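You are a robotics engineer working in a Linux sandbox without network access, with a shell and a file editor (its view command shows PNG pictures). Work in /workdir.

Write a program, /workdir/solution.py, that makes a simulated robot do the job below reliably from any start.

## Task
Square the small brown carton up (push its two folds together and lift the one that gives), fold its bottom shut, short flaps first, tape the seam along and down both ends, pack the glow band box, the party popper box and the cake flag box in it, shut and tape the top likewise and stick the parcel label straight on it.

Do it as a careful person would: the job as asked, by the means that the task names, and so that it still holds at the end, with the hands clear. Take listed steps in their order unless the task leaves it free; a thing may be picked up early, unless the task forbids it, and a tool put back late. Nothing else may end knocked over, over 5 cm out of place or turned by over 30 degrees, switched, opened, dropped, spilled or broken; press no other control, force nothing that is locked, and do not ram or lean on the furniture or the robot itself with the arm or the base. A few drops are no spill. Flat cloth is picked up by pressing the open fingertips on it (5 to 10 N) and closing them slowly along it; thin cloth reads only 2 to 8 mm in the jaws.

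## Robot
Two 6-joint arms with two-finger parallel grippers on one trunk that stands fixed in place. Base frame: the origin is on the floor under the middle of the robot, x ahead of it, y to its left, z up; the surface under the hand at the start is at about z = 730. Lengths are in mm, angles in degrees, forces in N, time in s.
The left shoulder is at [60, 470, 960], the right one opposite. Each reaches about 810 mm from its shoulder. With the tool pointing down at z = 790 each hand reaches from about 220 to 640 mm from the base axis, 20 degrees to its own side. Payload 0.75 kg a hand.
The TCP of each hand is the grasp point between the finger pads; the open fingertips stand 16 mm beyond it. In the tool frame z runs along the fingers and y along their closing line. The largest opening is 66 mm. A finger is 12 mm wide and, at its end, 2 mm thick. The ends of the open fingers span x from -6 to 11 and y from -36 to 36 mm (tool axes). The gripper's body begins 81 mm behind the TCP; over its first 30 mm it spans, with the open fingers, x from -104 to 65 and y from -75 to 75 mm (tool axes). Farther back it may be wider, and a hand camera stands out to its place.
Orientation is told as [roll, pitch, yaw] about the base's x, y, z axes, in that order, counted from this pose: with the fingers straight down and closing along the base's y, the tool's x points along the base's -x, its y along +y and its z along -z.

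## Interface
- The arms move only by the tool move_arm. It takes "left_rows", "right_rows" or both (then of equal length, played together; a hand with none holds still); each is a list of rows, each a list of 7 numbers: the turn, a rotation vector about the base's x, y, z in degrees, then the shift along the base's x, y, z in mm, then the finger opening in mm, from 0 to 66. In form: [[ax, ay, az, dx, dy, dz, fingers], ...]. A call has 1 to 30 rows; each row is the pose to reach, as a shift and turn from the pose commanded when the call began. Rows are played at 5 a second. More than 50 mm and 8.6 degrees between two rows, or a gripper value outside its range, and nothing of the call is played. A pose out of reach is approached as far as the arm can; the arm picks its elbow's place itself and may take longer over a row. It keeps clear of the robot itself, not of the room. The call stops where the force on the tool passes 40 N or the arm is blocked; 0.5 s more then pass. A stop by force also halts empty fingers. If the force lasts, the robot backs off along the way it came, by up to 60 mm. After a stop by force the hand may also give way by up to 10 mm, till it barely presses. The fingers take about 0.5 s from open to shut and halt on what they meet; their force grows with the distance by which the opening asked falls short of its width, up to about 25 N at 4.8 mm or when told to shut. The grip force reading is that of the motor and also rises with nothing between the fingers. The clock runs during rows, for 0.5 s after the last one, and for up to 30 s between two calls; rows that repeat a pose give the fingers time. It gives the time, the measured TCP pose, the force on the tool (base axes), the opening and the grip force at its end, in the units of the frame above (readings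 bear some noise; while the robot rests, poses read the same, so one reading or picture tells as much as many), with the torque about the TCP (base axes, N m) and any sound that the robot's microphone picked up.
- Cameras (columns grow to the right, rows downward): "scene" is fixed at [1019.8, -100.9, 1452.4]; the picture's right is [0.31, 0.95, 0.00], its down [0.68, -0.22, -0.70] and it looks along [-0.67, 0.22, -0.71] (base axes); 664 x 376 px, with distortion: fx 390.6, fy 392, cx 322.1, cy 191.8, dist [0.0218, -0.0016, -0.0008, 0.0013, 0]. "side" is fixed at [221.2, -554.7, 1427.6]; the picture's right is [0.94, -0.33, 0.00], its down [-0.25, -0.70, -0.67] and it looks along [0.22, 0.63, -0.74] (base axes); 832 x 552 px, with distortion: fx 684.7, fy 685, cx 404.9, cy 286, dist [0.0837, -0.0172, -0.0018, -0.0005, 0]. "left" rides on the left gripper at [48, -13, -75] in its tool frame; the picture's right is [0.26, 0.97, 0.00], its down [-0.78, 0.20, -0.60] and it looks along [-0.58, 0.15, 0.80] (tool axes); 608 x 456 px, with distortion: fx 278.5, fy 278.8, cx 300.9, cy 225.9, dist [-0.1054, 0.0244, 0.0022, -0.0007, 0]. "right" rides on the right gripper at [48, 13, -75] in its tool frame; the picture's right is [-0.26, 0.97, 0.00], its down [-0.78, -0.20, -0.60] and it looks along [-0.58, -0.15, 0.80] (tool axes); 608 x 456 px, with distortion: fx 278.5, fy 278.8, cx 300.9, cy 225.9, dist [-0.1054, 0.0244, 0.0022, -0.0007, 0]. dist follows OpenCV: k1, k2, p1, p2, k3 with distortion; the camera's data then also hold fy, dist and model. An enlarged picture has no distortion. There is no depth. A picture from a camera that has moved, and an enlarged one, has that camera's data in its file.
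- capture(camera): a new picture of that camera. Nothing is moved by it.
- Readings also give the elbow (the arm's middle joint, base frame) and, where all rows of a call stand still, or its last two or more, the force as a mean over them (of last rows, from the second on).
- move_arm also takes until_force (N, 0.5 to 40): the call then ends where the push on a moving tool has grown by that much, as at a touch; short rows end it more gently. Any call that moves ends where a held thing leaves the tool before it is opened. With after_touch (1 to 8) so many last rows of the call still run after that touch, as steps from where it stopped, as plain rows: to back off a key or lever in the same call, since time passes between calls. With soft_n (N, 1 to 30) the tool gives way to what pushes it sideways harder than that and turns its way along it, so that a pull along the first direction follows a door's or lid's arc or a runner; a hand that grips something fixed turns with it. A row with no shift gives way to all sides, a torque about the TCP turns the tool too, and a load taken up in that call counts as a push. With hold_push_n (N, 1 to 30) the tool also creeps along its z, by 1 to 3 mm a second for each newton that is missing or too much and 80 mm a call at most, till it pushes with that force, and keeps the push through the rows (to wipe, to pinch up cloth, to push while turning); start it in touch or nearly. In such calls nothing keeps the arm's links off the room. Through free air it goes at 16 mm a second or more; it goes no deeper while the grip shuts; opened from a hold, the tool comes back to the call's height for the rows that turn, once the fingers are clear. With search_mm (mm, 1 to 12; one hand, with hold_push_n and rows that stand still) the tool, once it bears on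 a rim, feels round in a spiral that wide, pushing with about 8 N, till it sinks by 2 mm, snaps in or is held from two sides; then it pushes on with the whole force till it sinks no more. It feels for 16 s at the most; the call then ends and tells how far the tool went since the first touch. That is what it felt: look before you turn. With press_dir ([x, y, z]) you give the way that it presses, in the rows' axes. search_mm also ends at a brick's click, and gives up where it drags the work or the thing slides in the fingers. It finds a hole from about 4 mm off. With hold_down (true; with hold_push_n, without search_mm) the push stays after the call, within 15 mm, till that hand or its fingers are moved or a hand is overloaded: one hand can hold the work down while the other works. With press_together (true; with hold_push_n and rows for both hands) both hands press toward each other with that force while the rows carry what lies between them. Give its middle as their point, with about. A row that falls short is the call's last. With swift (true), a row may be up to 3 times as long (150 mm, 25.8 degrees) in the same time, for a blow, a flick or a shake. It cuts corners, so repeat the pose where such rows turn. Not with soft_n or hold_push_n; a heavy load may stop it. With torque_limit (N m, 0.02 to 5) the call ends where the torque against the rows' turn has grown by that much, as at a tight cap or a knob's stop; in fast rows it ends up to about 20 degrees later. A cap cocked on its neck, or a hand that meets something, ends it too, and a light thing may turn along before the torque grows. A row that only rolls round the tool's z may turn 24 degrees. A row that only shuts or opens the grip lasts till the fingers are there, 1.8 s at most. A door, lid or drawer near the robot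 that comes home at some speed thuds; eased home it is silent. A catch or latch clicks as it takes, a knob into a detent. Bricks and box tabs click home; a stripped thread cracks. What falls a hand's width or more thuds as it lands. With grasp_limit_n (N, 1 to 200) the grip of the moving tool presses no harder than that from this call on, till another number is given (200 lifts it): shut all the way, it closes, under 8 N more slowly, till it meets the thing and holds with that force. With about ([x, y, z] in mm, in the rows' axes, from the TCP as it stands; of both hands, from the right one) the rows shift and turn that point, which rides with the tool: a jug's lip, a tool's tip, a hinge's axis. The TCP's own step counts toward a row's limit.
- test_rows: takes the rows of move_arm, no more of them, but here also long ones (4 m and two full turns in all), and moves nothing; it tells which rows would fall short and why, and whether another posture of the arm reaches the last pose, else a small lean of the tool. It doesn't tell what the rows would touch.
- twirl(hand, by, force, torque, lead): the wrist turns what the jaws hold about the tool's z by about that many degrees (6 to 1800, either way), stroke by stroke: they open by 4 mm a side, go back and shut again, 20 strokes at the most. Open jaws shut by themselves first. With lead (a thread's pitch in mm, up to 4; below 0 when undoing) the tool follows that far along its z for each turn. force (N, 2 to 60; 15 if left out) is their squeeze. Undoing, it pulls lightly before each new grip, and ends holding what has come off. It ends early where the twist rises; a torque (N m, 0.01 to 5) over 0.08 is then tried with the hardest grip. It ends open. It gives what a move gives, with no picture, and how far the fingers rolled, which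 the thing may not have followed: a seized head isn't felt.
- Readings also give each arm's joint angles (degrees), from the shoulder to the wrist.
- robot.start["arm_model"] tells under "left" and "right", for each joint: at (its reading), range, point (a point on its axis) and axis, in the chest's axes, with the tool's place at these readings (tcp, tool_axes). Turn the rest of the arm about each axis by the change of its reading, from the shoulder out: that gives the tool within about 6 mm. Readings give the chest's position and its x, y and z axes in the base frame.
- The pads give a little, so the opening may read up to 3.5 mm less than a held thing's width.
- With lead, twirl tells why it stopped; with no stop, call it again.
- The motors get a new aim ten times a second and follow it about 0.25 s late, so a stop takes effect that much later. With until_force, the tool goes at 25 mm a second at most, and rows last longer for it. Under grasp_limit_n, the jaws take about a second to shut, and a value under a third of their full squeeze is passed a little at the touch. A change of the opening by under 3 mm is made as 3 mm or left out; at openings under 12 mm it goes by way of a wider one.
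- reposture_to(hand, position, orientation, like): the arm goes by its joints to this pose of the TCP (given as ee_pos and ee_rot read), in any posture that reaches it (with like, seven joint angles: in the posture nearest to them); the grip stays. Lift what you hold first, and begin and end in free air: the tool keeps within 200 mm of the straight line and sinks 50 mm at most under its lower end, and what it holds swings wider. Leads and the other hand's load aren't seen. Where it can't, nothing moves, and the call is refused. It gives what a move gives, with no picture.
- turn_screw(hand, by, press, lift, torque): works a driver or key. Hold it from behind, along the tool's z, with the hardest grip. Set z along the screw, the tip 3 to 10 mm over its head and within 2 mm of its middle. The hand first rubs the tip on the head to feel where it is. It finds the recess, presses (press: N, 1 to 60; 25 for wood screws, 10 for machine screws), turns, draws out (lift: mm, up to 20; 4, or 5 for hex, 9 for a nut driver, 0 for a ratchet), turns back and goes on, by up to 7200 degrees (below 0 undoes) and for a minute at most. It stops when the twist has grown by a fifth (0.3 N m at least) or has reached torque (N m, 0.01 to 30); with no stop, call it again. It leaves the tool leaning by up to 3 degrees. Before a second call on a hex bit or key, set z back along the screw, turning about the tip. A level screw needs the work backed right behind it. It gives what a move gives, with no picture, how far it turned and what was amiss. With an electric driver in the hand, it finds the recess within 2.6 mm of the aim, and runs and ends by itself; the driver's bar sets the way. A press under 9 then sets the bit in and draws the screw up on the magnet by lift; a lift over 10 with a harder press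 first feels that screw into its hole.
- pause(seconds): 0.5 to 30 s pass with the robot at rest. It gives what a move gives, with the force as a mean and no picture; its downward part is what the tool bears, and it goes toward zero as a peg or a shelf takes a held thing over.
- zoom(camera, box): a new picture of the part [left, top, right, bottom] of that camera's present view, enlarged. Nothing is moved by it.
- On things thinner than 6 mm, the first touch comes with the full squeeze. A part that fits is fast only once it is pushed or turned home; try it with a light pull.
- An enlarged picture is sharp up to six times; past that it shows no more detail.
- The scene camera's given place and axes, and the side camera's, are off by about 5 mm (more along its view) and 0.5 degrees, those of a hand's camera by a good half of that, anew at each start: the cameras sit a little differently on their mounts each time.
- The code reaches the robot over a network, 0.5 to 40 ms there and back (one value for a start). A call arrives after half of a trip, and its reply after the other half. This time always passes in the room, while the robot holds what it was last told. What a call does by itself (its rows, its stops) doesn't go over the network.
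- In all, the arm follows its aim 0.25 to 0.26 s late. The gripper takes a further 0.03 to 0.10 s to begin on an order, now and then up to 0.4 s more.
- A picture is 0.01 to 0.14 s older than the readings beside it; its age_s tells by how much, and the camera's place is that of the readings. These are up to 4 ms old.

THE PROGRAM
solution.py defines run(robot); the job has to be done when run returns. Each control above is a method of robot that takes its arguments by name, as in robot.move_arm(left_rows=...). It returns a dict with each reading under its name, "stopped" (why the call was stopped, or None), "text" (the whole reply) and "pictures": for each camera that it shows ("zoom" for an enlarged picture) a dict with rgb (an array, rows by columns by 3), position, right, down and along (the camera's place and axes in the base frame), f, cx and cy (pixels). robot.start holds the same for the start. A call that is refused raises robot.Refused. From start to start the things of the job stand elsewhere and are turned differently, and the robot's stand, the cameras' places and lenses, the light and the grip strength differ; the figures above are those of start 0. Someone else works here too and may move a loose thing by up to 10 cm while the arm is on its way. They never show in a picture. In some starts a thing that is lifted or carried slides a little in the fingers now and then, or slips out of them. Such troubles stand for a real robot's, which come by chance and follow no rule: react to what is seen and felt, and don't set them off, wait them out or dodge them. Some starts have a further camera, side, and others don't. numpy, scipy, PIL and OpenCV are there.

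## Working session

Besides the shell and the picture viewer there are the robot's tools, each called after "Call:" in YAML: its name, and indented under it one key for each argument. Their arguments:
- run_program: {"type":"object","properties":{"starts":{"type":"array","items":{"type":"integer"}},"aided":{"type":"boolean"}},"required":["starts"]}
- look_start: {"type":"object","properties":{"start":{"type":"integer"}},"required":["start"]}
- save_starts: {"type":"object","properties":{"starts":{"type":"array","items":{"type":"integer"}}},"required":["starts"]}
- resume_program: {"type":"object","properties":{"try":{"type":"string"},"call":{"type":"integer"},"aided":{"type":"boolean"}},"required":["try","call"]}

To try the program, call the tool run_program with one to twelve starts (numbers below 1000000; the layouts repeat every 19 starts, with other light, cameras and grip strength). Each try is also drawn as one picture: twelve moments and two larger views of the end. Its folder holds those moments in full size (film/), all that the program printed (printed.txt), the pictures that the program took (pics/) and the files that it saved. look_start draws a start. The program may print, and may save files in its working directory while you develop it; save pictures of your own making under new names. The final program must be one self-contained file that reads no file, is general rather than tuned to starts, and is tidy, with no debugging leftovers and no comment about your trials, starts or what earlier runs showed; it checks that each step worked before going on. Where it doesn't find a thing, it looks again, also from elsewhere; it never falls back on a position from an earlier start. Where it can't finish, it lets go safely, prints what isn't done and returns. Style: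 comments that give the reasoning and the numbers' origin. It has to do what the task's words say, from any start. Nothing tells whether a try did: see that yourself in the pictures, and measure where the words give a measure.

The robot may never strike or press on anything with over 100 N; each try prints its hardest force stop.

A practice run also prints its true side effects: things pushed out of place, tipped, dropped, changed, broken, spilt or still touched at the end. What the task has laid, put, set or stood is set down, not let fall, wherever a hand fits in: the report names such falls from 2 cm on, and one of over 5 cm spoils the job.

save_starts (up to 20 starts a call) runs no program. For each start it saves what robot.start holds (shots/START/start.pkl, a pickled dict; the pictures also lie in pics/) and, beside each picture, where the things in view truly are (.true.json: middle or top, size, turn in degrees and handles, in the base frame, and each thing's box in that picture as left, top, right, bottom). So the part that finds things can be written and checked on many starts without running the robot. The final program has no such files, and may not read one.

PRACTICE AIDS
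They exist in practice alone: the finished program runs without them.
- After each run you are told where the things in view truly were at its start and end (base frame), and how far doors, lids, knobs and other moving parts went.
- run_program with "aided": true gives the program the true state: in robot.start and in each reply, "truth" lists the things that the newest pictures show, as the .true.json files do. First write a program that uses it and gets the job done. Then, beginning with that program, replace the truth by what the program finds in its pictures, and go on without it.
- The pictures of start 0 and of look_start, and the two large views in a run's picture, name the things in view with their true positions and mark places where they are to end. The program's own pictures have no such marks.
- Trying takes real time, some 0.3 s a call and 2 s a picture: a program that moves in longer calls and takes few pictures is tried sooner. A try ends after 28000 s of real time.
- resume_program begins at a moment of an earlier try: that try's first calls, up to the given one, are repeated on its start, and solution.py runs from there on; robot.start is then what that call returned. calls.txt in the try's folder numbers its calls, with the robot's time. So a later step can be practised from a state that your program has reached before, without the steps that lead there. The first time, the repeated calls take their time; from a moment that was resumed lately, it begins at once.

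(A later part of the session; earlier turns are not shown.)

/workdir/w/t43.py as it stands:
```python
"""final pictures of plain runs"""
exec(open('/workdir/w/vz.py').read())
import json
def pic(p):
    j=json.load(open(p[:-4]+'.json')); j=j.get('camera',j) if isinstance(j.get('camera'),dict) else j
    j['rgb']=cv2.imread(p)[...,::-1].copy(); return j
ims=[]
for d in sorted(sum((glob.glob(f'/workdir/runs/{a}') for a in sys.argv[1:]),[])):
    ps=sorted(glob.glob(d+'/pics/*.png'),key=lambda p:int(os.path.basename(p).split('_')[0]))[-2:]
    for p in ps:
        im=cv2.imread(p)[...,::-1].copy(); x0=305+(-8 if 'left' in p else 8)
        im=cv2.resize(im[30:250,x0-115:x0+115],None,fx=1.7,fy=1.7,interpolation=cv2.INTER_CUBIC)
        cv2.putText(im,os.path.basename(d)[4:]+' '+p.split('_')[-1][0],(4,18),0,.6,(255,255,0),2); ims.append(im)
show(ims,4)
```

Call:
run_program:
  starts: [1000,1001,1002,1003,1004,1005,1006]
  aided: false

```text
start 1000: the program ran to its end; ended at 1257 s after 648 calls; force stops 0; side effects: none; picture: runs/103_start1000/film.png
truly, at the start (base frame, mm): small brown carton middle [398.0, 81.0, 732.0], turned -99.0 degrees; glow band box middle [364.0, -234.0, 757.0], turned -7.0 degrees; small brown carton inside top [354.0, 88.0, 808.0], turned -99.0 degrees; party popper box middle [386.0, 363.0, 760.0], turned -100.0 degrees; cake flag box middle [303.0, 378.0, 755.0], turned -100.0 degrees; parcel label middle [499.0, 343.0, 814.0], turned -100.0 degrees; small brown carton back wall middle [374.0, -67.0, 741.0], turned to 178.0 degrees (shut 90.0, open 0.0); order board middle [426.0, 356.0, 734.0], turned -100.0 degrees; small brown carton back bottom flap middle [286.0, -53.0, 741.0], turned to 0.0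 degrees (shut 90.0, open 0.0); small brown carton right wall middle [368.0, -102.0, 734.0], turned to 2.0 degrees (shut 90.0, open 0.0); small brown carton right bottom flap middle [285.0, -88.0, 734.0], turned to -0.0 degrees (shut 90.0, open 0.0); label feeder middle [525.0, 338.0, 776.0], turned -100.0 degrees; small brown carton back top flap middle [462.0, -81.0, 741.0], turned to 0.0 degrees (shut 90.0, open 0.0); small brown carton right top flap middle [452.0, -115.0, 734.0], turned to -0.0 degrees (shut 90.0, open 0.0); small brown carton front bottom flap middle [310.0, 95.0, 732.0], turned to 0.0 degrees (shut 90.0, open 0.0); small brown carton left wall middle [404.0, 116.0, 738.0], turned to 2.0 degrees (shut 90.0, open 0.0)
truly, at the end (base frame, mm): small brown carton middle [426.0, -3.0, 782.0], turned -97.0 degrees; glow band box middle [300.0, 11.0, 755.0], turned -99.0 degrees; small brown carton inside top [349.0, 6.0, 738.0], turned -97.0 degrees; party popper box middle [368.0, -52.0, 758.0], turned 86.0 degrees; cake flag box middle [377.0, 60.0, 753.0], turned 84.0 degrees; parcel label middle [382.0, 2.0, 835.0], turned 174.0 degrees; small brown carton left top flap middle [359.0, 77.0, 829.0], turned to 90.0 degrees (shut 90.0, open 0.0); small brown carton right top flap middle [340.0, -69.0, 829.0], turned to 90.0 degrees (shut 90.0, open 0.0); small brown carton back top flap middle [311.0, 7.0, 833.0], turned to 90.3 degrees (shut 90.0, open 0.0); small brown carton front top flap middle [388.0, 1.0, 833.0], turned to 90.3 degrees (shut 90.0, open 0.0); small brown carton left wall middle [362.0, 115.0, 782.0], turned to 88.6 degrees (shut 90.0, open 0.0); small brown carton right wall middle [336.0, -107.0, 782.0], turned to 88.6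 degrees (shut 90.0, open 0.0); small brown carton back wall middle [273.0, 12.0, 782.0], turned to 91.4 degrees (shut 90.0, open 0.0); small brown carton left bottom flap middle [359.0, 77.0, 735.0], turned to 89.7 degrees (shut 90.0, open 0.0); small brown carton back bottom flap middle [311.0, 7.0, 732.0], turned to 90.0 degrees (shut 90.0, open 0.0); red tape gun middle [410.0, -360.0, 768.0], turned -6.0 degrees
truly, parts that move: small brown carton back wall turns from 90 (shut) to 0 (open) degrees: 178 at the start, 45 to 178 on the way, 91.4 at the end; small brown carton back bottom flap turns from 90 (shut) to 0 (open) degrees: 0 at the start, 0 to 90.3 on the way, 90 at the end; small brown carton right wall turns from 90 (shut) to 0 (open) degrees: 2 at the start, 2 to 135 on the way, 88.6 at the end; small brown carton right bottom flap turns from 90 (shut) to 0 (open) degrees: -0 at the start, -0 to 120.7 on the way, 89.7 at the end; small brown carton back top flap turns from 90 (shut) to 0 (open) degrees: 0 at the start, -23.4 to 90.3 on the way, 90.3 at the end; small brown carton right top flap turns from 90 (shut) to 0 (open) degrees: -0 at the start, -0.5 to 123.1 on the way, 90 at the end; small brown carton front bottom flap turns from 90 (shut) to 0 (open) degrees: 0 at the start, 0 to 90.3 on the way, 90 at the end; small brown carton left wall turns from 90 (shut) to 0 (open) degrees: 2 at the start, 2 to 135 on the way, 88.6 at the end
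The parcel is packed, taped and labelled.

start 1001: the program ran to its end; ended at 1254 s after 648 calls; force stops 0; side effects: none; picture: runs/103_start1001/film.png
truly, at the start (base frame, mm): small brown carton middle [369.0, 97.0, 732.0], turned -74.0 degrees; glow band box middle [378.0, -231.0, 757.0], turned -1.0 degrees; small brown carton inside top [326.0, 85.0, 808.0], turned -74.0 degrees; party popper box middle [416.0, 338.0, 760.0], turned -82.0 degrees; cake flag box middle [331.0, 326.0, 755.0], turned -82.0 degrees; parcel label middle [530.0, 353.0, 814.0], turned -82.0 degrees; small brown carton back bottom flap middle [324.0, -72.0, 741.0], turned to 0.0 degrees (shut 90.0, open 0.0); small brown carton back wall middle [410.0, -48.0, 741.0], turned to 178.0 degrees (shut 90.0, open 0.0); small brown carton back top flap middle [495.0, -23.0, 741.0], turned to 0.0 degrees (shut 90.0, open 0.0); small brown carton front bottom flap middle [284.0, 73.0, 732.0], turned to 0.0 degrees (shut 90.0, open 0.0); order board middle [455.0, 343.0, 734.0], turned -82.0 degrees; small brown carton left bottom flap middle [278.0, 107.0, 738.0], turned to 0.0 degrees (shut 90.0, open 0.0); small brown carton left wall middle [360.0, 131.0, 738.0], turned to 2.0 degrees (shut 90.0, open 0.0); small brown carton front top flap middle [455.0, 121.0, 732.0], turned to 0.0 degrees (shut 90.0, open 0.0); label feeder middle [555.0, 357.0, 776.0], turned -82.0 degrees; small brown carton left top flap middle [441.0, 154.0, 738.0], turned to 0.0 degrees (shut 90.0, open 0.0)
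truly, at the end (base frame, mm): small brown carton middle [427.0, 0.0, 782.0], turned -96.0 degrees; glow band box middle [301.0, 9.0, 755.0], turned -100.0 degrees; small brown carton inside top [351.0, 7.0, 738.0], turned -96.0 degrees; party popper box middle [370.0, -49.0, 758.0], turned 85.0 degrees; cake flag box middle [378.0, 64.0, 753.0], turned 85.0 degrees; parcel label middle [382.0, 0.0, 835.0], turned 175.0 degrees; small brown carton left top flap middle [359.0, 77.0, 829.0], turned to 90.0 degrees (shut 90.0, open 0.0); small brown carton right top flap middle [342.0, -69.0, 829.0], turned to 90.0 degrees (shut 90.0, open 0.0); small brown carton back top flap middle [312.0, 5.0, 833.0], turned to 90.3 degrees (shut 90.0, open 0.0); small brown carton front top flap middle [389.0, 3.0, 833.0], turned to 90.3 degrees (shut 90.0, open 0.0); small brown carton left wall middle [361.0, 115.0, 782.0], turned to 87.5 degrees (shut 90.0, open 0.0); small brown carton right wall middle [340.0, -107.0, 782.0], turned to 87.5 degrees (shut 90.0, open 0.0); small brown carton back wall middle [274.0, 8.0, 782.0], turned to 92.5 degrees (shut 90.0, open 0.0); small brown carton left bottom flap middle [359.0, 77.0, 735.0], turned to 89.7 degrees (shut 90.0, open 0.0); small brown carton back bottom flap middle [312.0, 5.0, 732.0], turned to 90.0 degrees (shut 90.0, open 0.0); red tape gun middle [436.0, -355.0, 768.0], turned -1.0 degrees
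truly, parts that move: small brown carton back bottom flap turns from 90 (shut) to 0 (open) degrees: 0 at the start, 0 to 90.3 on the way, 90 at the end; small brown carton back wall turns from 90 (shut) to 0 (open) degrees: 178 at the start, 45 to 178 on the way, 92.5 at the end; small brown carton back top flap turns from 90 (shut) to 0 (open) degrees: 0 at the start, -24.8 to 90.3 on the way, 90.3 at the end; small brown carton front bottom flap turns from 90 (shut) to 0 (open) degrees: 0 at the start, 0 to 90.3 on the way, 90 at the end; small brown carton left bottom flap turns from 90 (shut) to 0 (open) degrees: 0 at the start, 0 to 123.9 on the way, 89.7 at the end; small brown carton left wall turns from 90 (shut) to 0 (open) degrees: 2 at the start, 2 to 135 on the way, 87.5 at the end; small brown carton front top flap turns from 90 (shut) to 0 (open) degrees: 0 at the start, -26.3 to 90.3 on the way, 90.3 at the end; small brown carton left top flap turns from 90 (shut) to 0 (open) degrees: 0 at the start, -0.5 to 115.5 on the way, 90 at the end
The parcel is packed, taped and labelled.

start 1002: the program ran to its end; ended at 1250 s after 654 calls; force stops 0; side effects: none; picture: runs/103_start1002/film.png
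truly, at the start (base frame, mm): small brown carton middle [367.0, 78.0, 732.0], turned -103.0 degrees; glow band box middle [343.0, -260.0, 757.0], turned 0.0 degrees; small brown carton inside top [324.0, 88.0, 808.0], turned -103.0 degrees; party popper box middle [361.0, 373.0, 760.0], turned -102.0 degrees; cake flag box middle [278.0, 391.0, 755.0], turned -102.0 degrees; parcel label middle [474.0, 350.0, 814.0], turned -102.0 degrees; small brown carton back wall middle [334.0, -68.0, 741.0], turned to 178.0 degrees (shut 90.0, open 0.0); label feeder middle [499.0, 344.0, 776.0], turned -102.0 degrees; small brown carton back top flap middle [421.0, -88.0, 741.0], turned to 0.0 degrees (shut 90.0, open 0.0); order board middle [401.0, 365.0, 734.0], turned -102.0 degrees; small brown carton back bottom flap middle [247.0, -49.0, 741.0], turned to 0.0 degrees (shut 90.0, open 0.0); small brown carton right wall middle [326.0, -103.0, 734.0], turned to 2.0 degrees (shut 90.0, open 0.0); small brown carton left wall middle [375.0, 112.0, 738.0], turned to 2.0 degrees (shut 90.0, open 0.0); small brown carton front top flap middle [454.0, 58.0, 732.0], turned to 0.0 degrees (shut 90.0, open 0.0); small brown carton front bottom flap middle [280.0, 97.0, 732.0], turned to 0.0 degrees (shut 90.0, open 0.0); small brown carton left top flap middle [458.0, 93.0, 738.0], turned to 0.0 degrees (shut 90.0, open 0.0)
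truly, at the end (base frame, mm): small brown carton middle [434.0, -7.0, 782.0], turned -98.0 degrees; glow band box middle [315.0, 9.0, 755.0], turned -94.0 degrees; small brown carton inside top [358.0, 4.0, 738.0], turned -98.0 degrees; party popper box middle [377.0, -56.0, 758.0], turned 84.0 degrees; cake flag box middle [387.0, 57.0, 753.0], turned 82.0 degrees; parcel label middle [389.0, 1.0, 835.0], turned 173.0 degrees; small brown carton right top flap middle [346.0, -72.0, 829.0], turned to 90.0 degrees (shut 90.0, open 0.0); small brown carton left top flap middle [370.0, 74.0, 829.0], turned to 90.0 degrees (shut 90.0, open 0.0); small brown carton back top flap middle [319.0, 3.0, 833.0], turned to 90.2 degrees (shut 90.0, open 0.0); small brown carton front top flap middle [396.0, -1.0, 833.0], turned to 90.3 degrees (shut 90.0, open 0.0); small brown carton right wall middle [342.0, -110.0, 782.0], turned to 87.5 degrees (shut 90.0, open 0.0); small brown carton left wall middle [373.0, 112.0, 782.0], turned to 87.5 degrees (shut 90.0, open 0.0); small brown carton back wall middle [281.0, 9.0, 782.0], turned to 92.5 degrees (shut 90.0, open 0.0); small brown carton left bottom flap middle [370.0, 74.0, 735.0], turned to 89.7 degrees (shut 90.0, open 0.0); small brown carton back bottom flap middle [319.0, 3.0, 732.0], turned to 90.0 degrees (shut 90.0, open 0.0); small brown carton front bottom flap middle [397.0, -1.0, 732.0], turned to 90.0 degrees (shut 90.0, open 0.0)
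truly, parts that move: small brown carton back wall turns from 90 (shut) to 0 (open) degrees: 178 at the start, 45 to 178 on the way, 92.5 at the end; small brown carton back top flap turns from 90 (shut) to 0 (open) degrees: 0 at the start, -21.6 to 90.3 on the way, 90.2 at the end; small brown carton back bottom flap turns from 90 (shut) to 0 (open) degrees: 0 at the start, -0.2 to 90.3 on the way, 90 at the end; small brown carton right wall turns from 90 (shut) to 0 (open) degrees: 2 at the start, 2 to 135 on the way, 87.5 at the end; small brown carton left wall turns from 90 (shut) to 0 (open) degrees: 2 at the start, 2 to 135 on the way, 87.5 at the end; small brown carton front top flap turns from 90 (shut) to 0 (open) degrees: 0 at the start, -22.2 to 90.3 on the way, 90.3 at the end; small brown carton front bottom flap turns from 90 (shut) to 0 (open) degrees: 0 at the start, 0 to 90.3 on the way, 90 at the end; small brown carton left top flap turns from 90 (shut) to 0 (open) degrees: 0 at the start, -1.6 to 113.9 on the way, 90 at the end
The parcel is packed, taped and labelled.

start 1003: the program ran to its end; ended at 1245 s after 675 calls; force stops 1, the hardest at 40 N; side effects: none; picture: runs/103_start1003/film.png
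truly, at the start (base frame, mm): small brown carton middle [408.0, 101.0, 732.0], turned -81.0 degrees; glow band box middle [487.0, -285.0, 757.0], turned -86.0 degrees; small brown carton inside top [364.0, 95.0, 808.0], turned -81.0 degrees; party popper box middle [361.0, 362.0, 760.0], turned -95.0 degrees; cake flag box middle [277.0, 369.0, 755.0], turned -95.0 degrees; parcel label middle [476.0, 352.0, 814.0], turned -95.0 degrees; label feeder middle [502.0, 350.0, 776.0], turned -95.0 degrees; small brown carton back bottom flap middle [342.0, -60.0, 741.0], turned to 0.0 degrees (shut 90.0, open 0.0); order board middle [401.0, 359.0, 734.0], turned -95.0 degrees; small brown carton front bottom flap middle [320.0, 88.0, 732.0], turned to 0.0 degrees (shut 90.0, open 0.0); small brown carton back wall middle [430.0, -47.0, 741.0], turned to 178.0 degrees (shut 90.0, open 0.0); small brown carton left bottom flap middle [319.0, 124.0, 738.0], turned to 0.0 degrees (shut 90.0, open 0.0); small brown carton right wall middle [435.0, -82.0, 734.0], turned to 2.0 degrees (shut 90.0, open 0.0); yellow birthday t-shirt middle [350.0, 619.0, 758.0], its own corners (two of the hem, then the upper outer ends) [[287.0, 637.0, 732.0], [316.0, 550.0, 732.0], [346.0, 523.0, 731.0], [306.0, 701.0, 731.0]], the middle of its top edge [450.0, 598.0, 732.0], 20% lying open; small brown carton left wall middle [403.0, 136.0, 738.0], turned to 2.0 degrees (shut 90.0, open 0.0); small brown carton back top flap middle [518.0, -34.0, 741.0], turned to 0.0 degrees (shut 90.0, open 0.0)
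truly, at the end (base frame, mm): small brown carton middle [429.0, -2.0, 782.0], turned -97.0 degrees; glow band box middle [304.0, 12.0, 755.0], turned 85.0 degrees; small brown carton inside top [353.0, 7.0, 738.0], turned -97.0 degrees; party popper box middle [370.0, -51.0, 758.0], turned 84.0 degrees; cake flag box middle [380.0, 64.0, 753.0], turned 84.0 degrees; parcel label middle [386.0, -1.0, 835.0], turned 174.0 degrees; small brown carton left top flap middle [363.0, 77.0, 829.0], turned to 90.0 degrees (shut 90.0, open 0.0); small brown carton right top flap middle [342.0, -69.0, 829.0], turned to 90.0 degrees (shut 90.0, open 0.0); small brown carton back top flap middle [314.0, 5.0, 833.0], turned to 90.3 degrees (shut 90.0, open 0.0); small brown carton front top flap middle [391.0, 3.0, 833.0], turned to 90.3 degrees (shut 90.0, open 0.0); small brown carton left wall middle [366.0, 115.0, 782.0], turned to 87.5 degrees (shut 90.0, open 0.0); small brown carton right wall middle [339.0, -107.0, 782.0], turned to 87.5 degrees (shut 90.0, open 0.0); small brown carton back wall middle [276.0, 10.0, 782.0], turned to 92.5 degrees (shut 90.0, open 0.0); small brown carton left bottom flap middle [363.0, 77.0, 735.0], turned to 89.7 degrees (shut 90.0, open 0.0); small brown carton back bottom flap middle [314.0, 5.0, 732.0], turned to 90.0 degrees (shut 90.0, open 0.0); small brown carton front bottom flap middle [391.0, 3.0, 732.0], turned to 90.0 degrees (shut 90.0, open 0.0)
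truly, parts that move: small brown carton back bottom flap turns from 90 (shut) to 0 (open) degrees: 0 at the start, 0 to 90.3 on the way, 90 at the end; small brown carton front bottom flap turns from 90 (shut) to 0 (open) degrees: 0 at the start, 0 to 90.3 on the way, 90 at the end; small brown carton back wall turns from 90 (shut) to 0 (open) degrees: 178 at the start, 45 to 178 on the way, 92.5 at the end; small brown carton left bottom flap turns from 90 (shut) to 0 (open) degrees: 0 at the start, 0 to 124.4 on the way, 89.7 at the end; small brown carton right wall turns from 90 (shut) to 0 (open) degrees: 2 at the start, 2 to 135 on the way, 87.5 at the end; small brown carton left wall turns from 90 (shut) to 0 (open) degrees: 2 at the start, 2 to 135 on the way, 87.5 at the end; small brown carton back top flap turns from 90 (shut) to 0 (open) degrees: 0 at the start, -25.4 to 90.3 on the way, 90.3 at the end; small brown carton left top flap turns from 90 (shut) to 0 (open) degrees: 0 at the start, -0.7 to 121.6 on the way, 90 at the end
Trouble with squaring the carton: stopped in row 2 (left hand): the force on the tool passed its limit at 40 N (the readings are from after the stop); the commanded pose is now the measured one
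The parcel is packed, taped and labelled.

start 1004: the program ran to its end; ended at 1303 s after 677 calls; force stops 0; side effects: none; picture: runs/103_start1004/film.png
truly, at the start (base frame, mm): small brown carton middle [379.0, 49.0, 732.0], turned -92.0 degrees; glow band box middle [347.0, -260.0, 757.0], turned -5.0 degrees; small brown carton inside top [334.0, 50.0, 808.0], turned -92.0 degrees; party popper box middle [469.0, 315.0, 760.0], turned 84.0 degrees; cake flag box middle [553.0, 306.0, 755.0], turned 84.0 degrees; parcel label middle [354.0, 327.0, 814.0], turned 84.0 degrees; label feeder middle [329.0, 329.0, 776.0], turned 84.0 degrees; order board middle [429.0, 319.0, 734.0], turned 84.0 degrees; small brown carton back bottom flap middle [286.0, -98.0, 741.0], turned to 0.0 degrees (shut 90.0, open 0.0); small brown carton back wall middle [374.0, -101.0, 741.0], turned to 178.0 degrees (shut 90.0, open 0.0); small brown carton right wall middle [373.0, -136.0, 734.0], turned to 2.0 degrees (shut 90.0, open 0.0); small brown carton left top flap middle [465.0, 81.0, 738.0], turned to 0.0 degrees (shut 90.0, open 0.0); small brown carton front bottom flap middle [290.0, 51.0, 732.0], turned to 0.0 degrees (shut 90.0, open 0.0); small brown carton left wall middle [380.0, 84.0, 738.0], turned to 2.0 degrees (shut 90.0, open 0.0); small brown carton left bottom flap middle [295.0, 86.0, 738.0], turned to 0.0 degrees (shut 90.0, open 0.0); small brown carton back top flap middle [463.0, -104.0, 741.0], turned to 0.0 degrees (shut 90.0, open 0.0)
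truly, at the end (base frame, mm): small brown carton middle [434.0, -33.0, 782.0], turned -121.0 degrees; glow band box middle [325.0, 28.0, 755.0], turned -123.0 degrees; small brown carton inside top [368.0, 6.0, 738.0], turned -121.0 degrees; party popper box middle [361.0, -55.0, 758.0], turned -119.0 degrees; cake flag box middle [415.0, 47.0, 753.0], turned -119.0 degrees; parcel label middle [335.0, 16.0, 835.0], turned 149.0 degrees; small brown carton left top flap middle [405.0, 66.0, 829.0], turned to 89.9 degrees (shut 90.0, open 0.0); small brown carton back top flap middle [332.0, 21.0, 833.0], turned to 90.3 degrees (shut 90.0, open 0.0); small brown carton right top flap middle [327.0, -59.0, 829.0], turned to 89.9 degrees (shut 90.0, open 0.0); small brown carton front top flap middle [401.0, -14.0, 833.0], turned to 90.2 degrees (shut 90.0, open 0.0); small brown carton back wall middle [299.0, 40.0, 782.0], turned to 92.3 degrees (shut 90.0, open 0.0); small brown carton left wall middle [423.0, 100.0, 782.0], turned to 87.7 degrees (shut 90.0, open 0.0); small brown carton right wall middle [309.0, -93.0, 782.0], turned to 87.7 degrees (shut 90.0, open 0.0); label feeder middle [329.0, 329.0, 776.0], turned 84.0 degrees; small brown carton left bottom flap middle [405.0, 66.0, 735.0], turned to 89.7 degrees (shut 90.0, open 0.0); small brown carton back bottom flap middle [332.0, 21.0, 732.0], turned to 90.0 degrees (shut 90.0, open 0.0)
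truly, parts that move: small brown carton back bottom flap turns from 90 (shut) to 0 (open) degrees: 0 at the start, 0 to 90.3 on the way, 90 at the end; small brown carton back wall turns from 90 (shut) to 0 (open) degrees: 178 at the start, 45 to 178 on the way, 92.3 at the end; small brown carton right wall turns from 90 (shut) to 0 (open) degrees: 2 at the start, 2 to 135 on the way, 87.7 at the end; small brown carton left top flap turns from 90 (shut) to 0 (open) degrees: 0 at the start, 0 to 119.7 on the way, 89.9 at the end; small brown carton front bottom flap turns from 90 (shut) to 0 (open) degrees: 0 at the start, 0 to 90.3 on the way, 90 at the end; small brown carton left wall turns from 90 (shut) to 0 (open) degrees: 2 at the start, 2 to 135 on the way, 87.7 at the end; small brown carton left bottom flap turns from 90 (shut) to 0 (open) degrees: 0 at the start, 0 to 126.6 on the way, 89.7 at the end; small brown carton back top flap turns from 90 (shut) to 0 (open) degrees: 0 at the start, -23.2 to 90.3 on the way, 90.3 at the end
The parcel is packed, taped and labelled.

start 1005: the program ran to its end; ended at 1244 s after 651 calls; force stops 0; side effects: none; picture: runs/103_start1005/film.png
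truly, at the start (base frame, mm): small brown carton middle [315.0, 88.0, 732.0], turned -94.0 degrees; glow band box middle [354.0, -221.0, 757.0], turned -3.0 degrees; small brown carton inside top [271.0, 92.0, 808.0], turned -94.0 degrees; party popper box middle [369.0, 359.0, 760.0], turned -84.0 degrees; cake flag box middle [284.0, 349.0, 755.0], turned -84.0 degrees; parcel label middle [483.0, 372.0, 814.0], turned -84.0 degrees; label feeder middle [509.0, 375.0, 776.0], turned -84.0 degrees; small brown carton back wall middle [304.0, -61.0, 741.0], turned to 178.0 degrees (shut 90.0, open 0.0); small brown carton back bottom flap middle [215.0, -54.0, 741.0], turned to 0.0 degrees (shut 90.0, open 0.0); small brown carton right wall middle [301.0, -96.0, 734.0], turned to 2.0 degrees (shut 90.0, open 0.0); order board middle [409.0, 363.0, 734.0], turned -84.0 degrees; small brown carton back top flap middle [393.0, -68.0, 741.0], turned to 0.0 degrees (shut 90.0, open 0.0); yellow birthday t-shirt middle [350.0, 619.0, 758.0], its own corners (two of the hem, then the upper outer ends) [[287.0, 637.0, 732.0], [316.0, 550.0, 732.0], [346.0, 523.0, 731.0], [306.0, 701.0, 731.0]], the middle of its top edge [450.0, 598.0, 732.0], 20% lying open; small brown carton front bottom flap middle [227.0, 95.0, 732.0], turned to 0.0 degrees (shut 90.0, open 0.0); small brown carton left wall middle [318.0, 123.0, 738.0], turned to 2.0 degrees (shut 90.0, open 0.0); small brown carton left bottom flap middle [233.0, 130.0, 738.0], turned to 0.0 degrees (shut 90.0, open 0.0)
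truly, at the end (base frame, mm): small brown carton middle [429.0, -9.0, 782.0], turned -99.0 degrees; glow band box middle [308.0, 8.0, 755.0], turned -99.0 degrees; small brown carton inside top [353.0, 3.0, 738.0], turned -99.0 degrees; party popper box middle [370.0, -56.0, 758.0], turned 82.0 degrees; cake flag box middle [383.0, 59.0, 753.0], turned 83.0 degrees; parcel label middle [384.0, -7.0, 835.0], turned 173.0 degrees; small brown carton right top flap middle [340.0, -73.0, 829.0], turned to 90.0 degrees (shut 90.0, open 0.0); small brown carton left top flap middle [365.0, 73.0, 829.0], turned to 90.0 degrees (shut 90.0, open 0.0); small brown carton front top flap middle [391.0, -3.0, 833.0], turned to 90.3 degrees (shut 90.0, open 0.0); small brown carton back top flap middle [314.0, 3.0, 833.0], turned to 90.3 degrees (shut 90.0, open 0.0); small brown carton right wall middle [336.0, -111.0, 782.0], turned to 87.6 degrees (shut 90.0, open 0.0); small brown carton left wall middle [369.0, 111.0, 782.0], turned to 87.6 degrees (shut 90.0, open 0.0); small brown carton back wall middle [276.0, 9.0, 782.0], turned to 92.4 degrees (shut 90.0, open 0.0); small brown carton left bottom flap middle [365.0, 73.0, 735.0], turned to 89.7 degrees (shut 90.0, open 0.0); red tape gun middle [408.0, -344.0, 768.0], turned -2.0 degrees; small brown carton front bottom flap middle [391.0, -3.0, 732.0], turned to 90.0 degrees (shut 90.0, open 0.0)
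truly, parts that move: small brown carton back wall turns from 90 (shut) to 0 (open) degrees: 178 at the start, 45 to 178 on the way, 92.4 at the end; small brown carton back bottom flap turns from 90 (shut) to 0 (open) degrees: 0 at the start, 0 to 90.3 on the way, 90 at the end; small brown carton right wall turns from 90 (shut) to 0 (open) degrees: 2 at the start, 2 to 135 on the way, 87.6 at the end; small brown carton back top flap turns from 90 (shut) to 0 (open) degrees: 0 at the start, -22.6 to 90.3 on the way, 90.3 at the end; small brown carton front bottom flap turns from 90 (shut) to 0 (open) degrees: 0 at the start, -0.1 to 90.3 on the way, 90 at the end; small brown carton left wall turns from 90 (shut) to 0 (open) degrees: 2 at the start, 2 to 135 on the way, 87.6 at the end; small brown carton left bottom flap turns from 90 (shut) to 0 (open) degrees: 0 at the start, 0 to 125.4 on the way, 89.7 at the end; small brown carton left top flap turns from 90 (shut) to 0 (open) degrees: 0 at the start, -0.9 to 121.2 on the way, 90 at the end
The parcel is packed, taped and labelled.

start 1006: the program ran to its end; ended at 1215 s after 636 calls; force stops 0; side effects: none; picture: runs/103_start1006/film.png
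truly, at the start (base frame, mm): small brown carton middle [449.0, 129.0, 732.0], turned -92.0 degrees; glow band box middle [372.0, -265.0, 757.0], turned 0.0 degrees; small brown carton inside top [404.0, 131.0, 808.0], turned -92.0 degrees; party popper box middle [440.0, 364.0, 760.0], turned -81.0 degrees; cake flag box middle [357.0, 350.0, 755.0], turned -81.0 degrees; parcel label middle [554.0, 383.0, 814.0], turned -81.0 degrees; small brown carton back bottom flap middle [354.0, -17.0, 741.0], turned to 0.0 degrees (shut 90.0, open 0.0); small brown carton right bottom flap middle [356.0, -52.0, 734.0], turned to -0.0 degrees (shut 90.0, open 0.0); small brown carton back wall middle [443.0, -21.0, 741.0], turned to 178.0 degrees (shut 90.0, open 0.0); small brown carton front bottom flap middle [360.0, 133.0, 732.0], turned to 0.0 degrees (shut 90.0, open 0.0); small brown carton right wall middle [441.0, -56.0, 734.0], turned to 2.0 degrees (shut 90.0, open 0.0); order board middle [480.0, 370.0, 734.0], turned -81.0 degrees; small brown carton left bottom flap middle [366.0, 168.0, 738.0], turned to 0.0 degrees (shut 90.0, open 0.0); label feeder middle [579.0, 387.0, 776.0], turned -81.0 degrees; yellow birthday t-shirt middle [400.0, 619.0, 758.0], its own corners (two of the hem, then the upper outer ends) [[337.0, 637.0, 732.0], [366.0, 550.0, 732.0], [396.0, 523.0, 731.0], [356.0, 701.0, 731.0]], the middle of its top edge [500.0, 598.0, 732.0], 20% lying open; small brown carton left wall middle [450.0, 164.0, 738.0], turned to 2.0 degrees (shut 90.0, open 0.0)
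truly, at the end (base frame, mm): small brown carton middle [431.0, -2.0, 782.0], turned -97.0 degrees; glow band box middle [307.0, 12.0, 755.0], turned -103.0 degrees; small brown carton inside top [354.0, 7.0, 738.0], turned -97.0 degrees; party popper box middle [375.0, -52.0, 758.0], turned 84.0 degrees; cake flag box middle [383.0, 61.0, 753.0], turned 84.0 degrees; parcel label middle [385.0, 2.0, 835.0], turned 175.0 degrees; small brown carton right top flap middle [344.0, -69.0, 829.0], turned to 90.0 degrees (shut 90.0, open 0.0); small brown carton left top flap middle [364.0, 77.0, 829.0], turned to 90.0 degrees (shut 90.0, open 0.0); small brown carton front top flap middle [393.0, 3.0, 833.0], turned to 90.3 degrees (shut 90.0, open 0.0); small brown carton back top flap middle [315.0, 5.0, 833.0], turned to 90.2 degrees (shut 90.0, open 0.0); small brown carton right wall middle [341.0, -107.0, 782.0], turned to 87.4 degrees (shut 90.0, open 0.0); small brown carton left wall middle [367.0, 115.0, 782.0], turned to 87.4 degrees (shut 90.0, open 0.0); small brown carton back wall middle [277.0, 10.0, 782.0], turned to 92.6 degrees (shut 90.0, open 0.0); small brown carton left bottom flap middle [364.0, 77.0, 735.0], turned to 89.7 degrees (shut 90.0, open 0.0); small brown carton front bottom flap middle [393.0, 3.0, 732.0], turned to 90.0 degrees (shut 90.0, open 0.0); small brown carton back bottom flap middle [315.0, 5.0, 732.0], turned to 90.0 degrees (shut 90.0, open 0.0)
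truly, parts that move: small brown carton back bottom flap turns from 90 (shut) to 0 (open) degrees: 0 at the start, 0 to 90.3 on the way, 90 at the end; small brown carton right bottom flap turns from 90 (shut) to 0 (open) degrees: -0 at the start, -0 to 130.4 on the way, 89.7 at the end; small brown carton back wall turns from 90 (shut) to 0 (open) degrees: 178 at the start, 45 to 178 on the way, 92.6 at the end; small brown carton front bottom flap turns from 90 (shut) to 0 (open) degrees: 0 at the start, 0 to 90.3 on the way, 90 at the end; small brown carton right wall turns from 90 (shut) to 0 (open) degrees: 2 at the start, 2 to 135 on the way, 87.4 at the end; small brown carton left bottom flap turns from 90 (shut) to 0 (open) degrees: 0 at the start, 0 to 129.7 on the way, 89.7 at the end; small brown carton left wall turns from 90 (shut) to 0 (open) degrees: 2 at the start, 2 to 135 on the way, 87.4 at the end; small brown carton left top flap turns from 90 (shut) to 0 (open) degrees: 0 at the start, -1.8 to 119.8 on the way, 90 at the end
The parcel is packed, taped and labelled.
```

```bash
cd /workdir && cmp solution.py w/bak/solution_103.py && cmp solution.py runs/103_start1000/solution.py && python3 w/t43.py '103_*' && cat runs/103_start1003/printed.txt && sed -n 45,100p runs/103_start1003/calls.txt | tr '\n' ';'; ls runs/103_start1003/film
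```

```text
Trouble with squaring the carton: stopped in row 2 (left hand): the force on the tool passed its limit at 40 N (the readings are from after the stop); the commanded pose is now the measured one
The parcel is packed, taped and labelled.
45 79.8 s move_arm;46 96.3 s move_arm;47 97.0 s move_arm;48 97.0 s capture;49 97.0 s capture;50 103.1 s move_arm;51 103.2 s capture;52 103.2 s capture;53 104.9 s move_arm;54 107.0 s move_arm;55 109.0 s move_arm;56 111.1 s move_arm;57 111.8 s move_arm;58 111.8 s capture;59 111.8 s capture;60 114.6 s move_arm;61 114.6 s capture;62 114.6 s capture;63 116.2 s move_arm;64 117.1 s move_arm;65 117.8 s move_arm;66 120.0 s move_arm;67 121.3 s move_arm;68 123.0 s move_arm;69 125.1 s move_arm;70 126.0 s move_arm;71 129.3 s move_arm;72 132.6 s move_arm;73 134.1 s move_arm;74 134.8 s reposture_to;75 135.6 s reposture_to;76 136.3 s move_arm;77 136.3 s capture;78 136.3 s capture;79 137.8 s move_arm;80 138.5 s move_arm;81 138.5 s capture;82 138.5 s capture;83 144.1 s move_arm;84 144.1 s capture;85 144.1 s capture;86 145.7 s move_arm;87 146.6 s move_arm;88 147.3 s move_arm;89 149.4 s move_arm;90 150.7 s move_arm;91 152.5 s move_arm;92 154.6 s move_arm;93 157.1 s move_arm;94 159.7 s move_arm;95 161.8 s move_arm;96 163.3 s move_arm;97 167.4 s move_arm;98 170.8 s move_arm;99 176.0 s move_arm;100 181.5 s move_arm;00_0s.png
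01_43s.png
02_103s.png
03_152s.png
04_213s.png
05_300s.png
06_380s.png
07_531s.png
08_733s.png
09_955s.png
10_1066s.png
11_1245s.png
```

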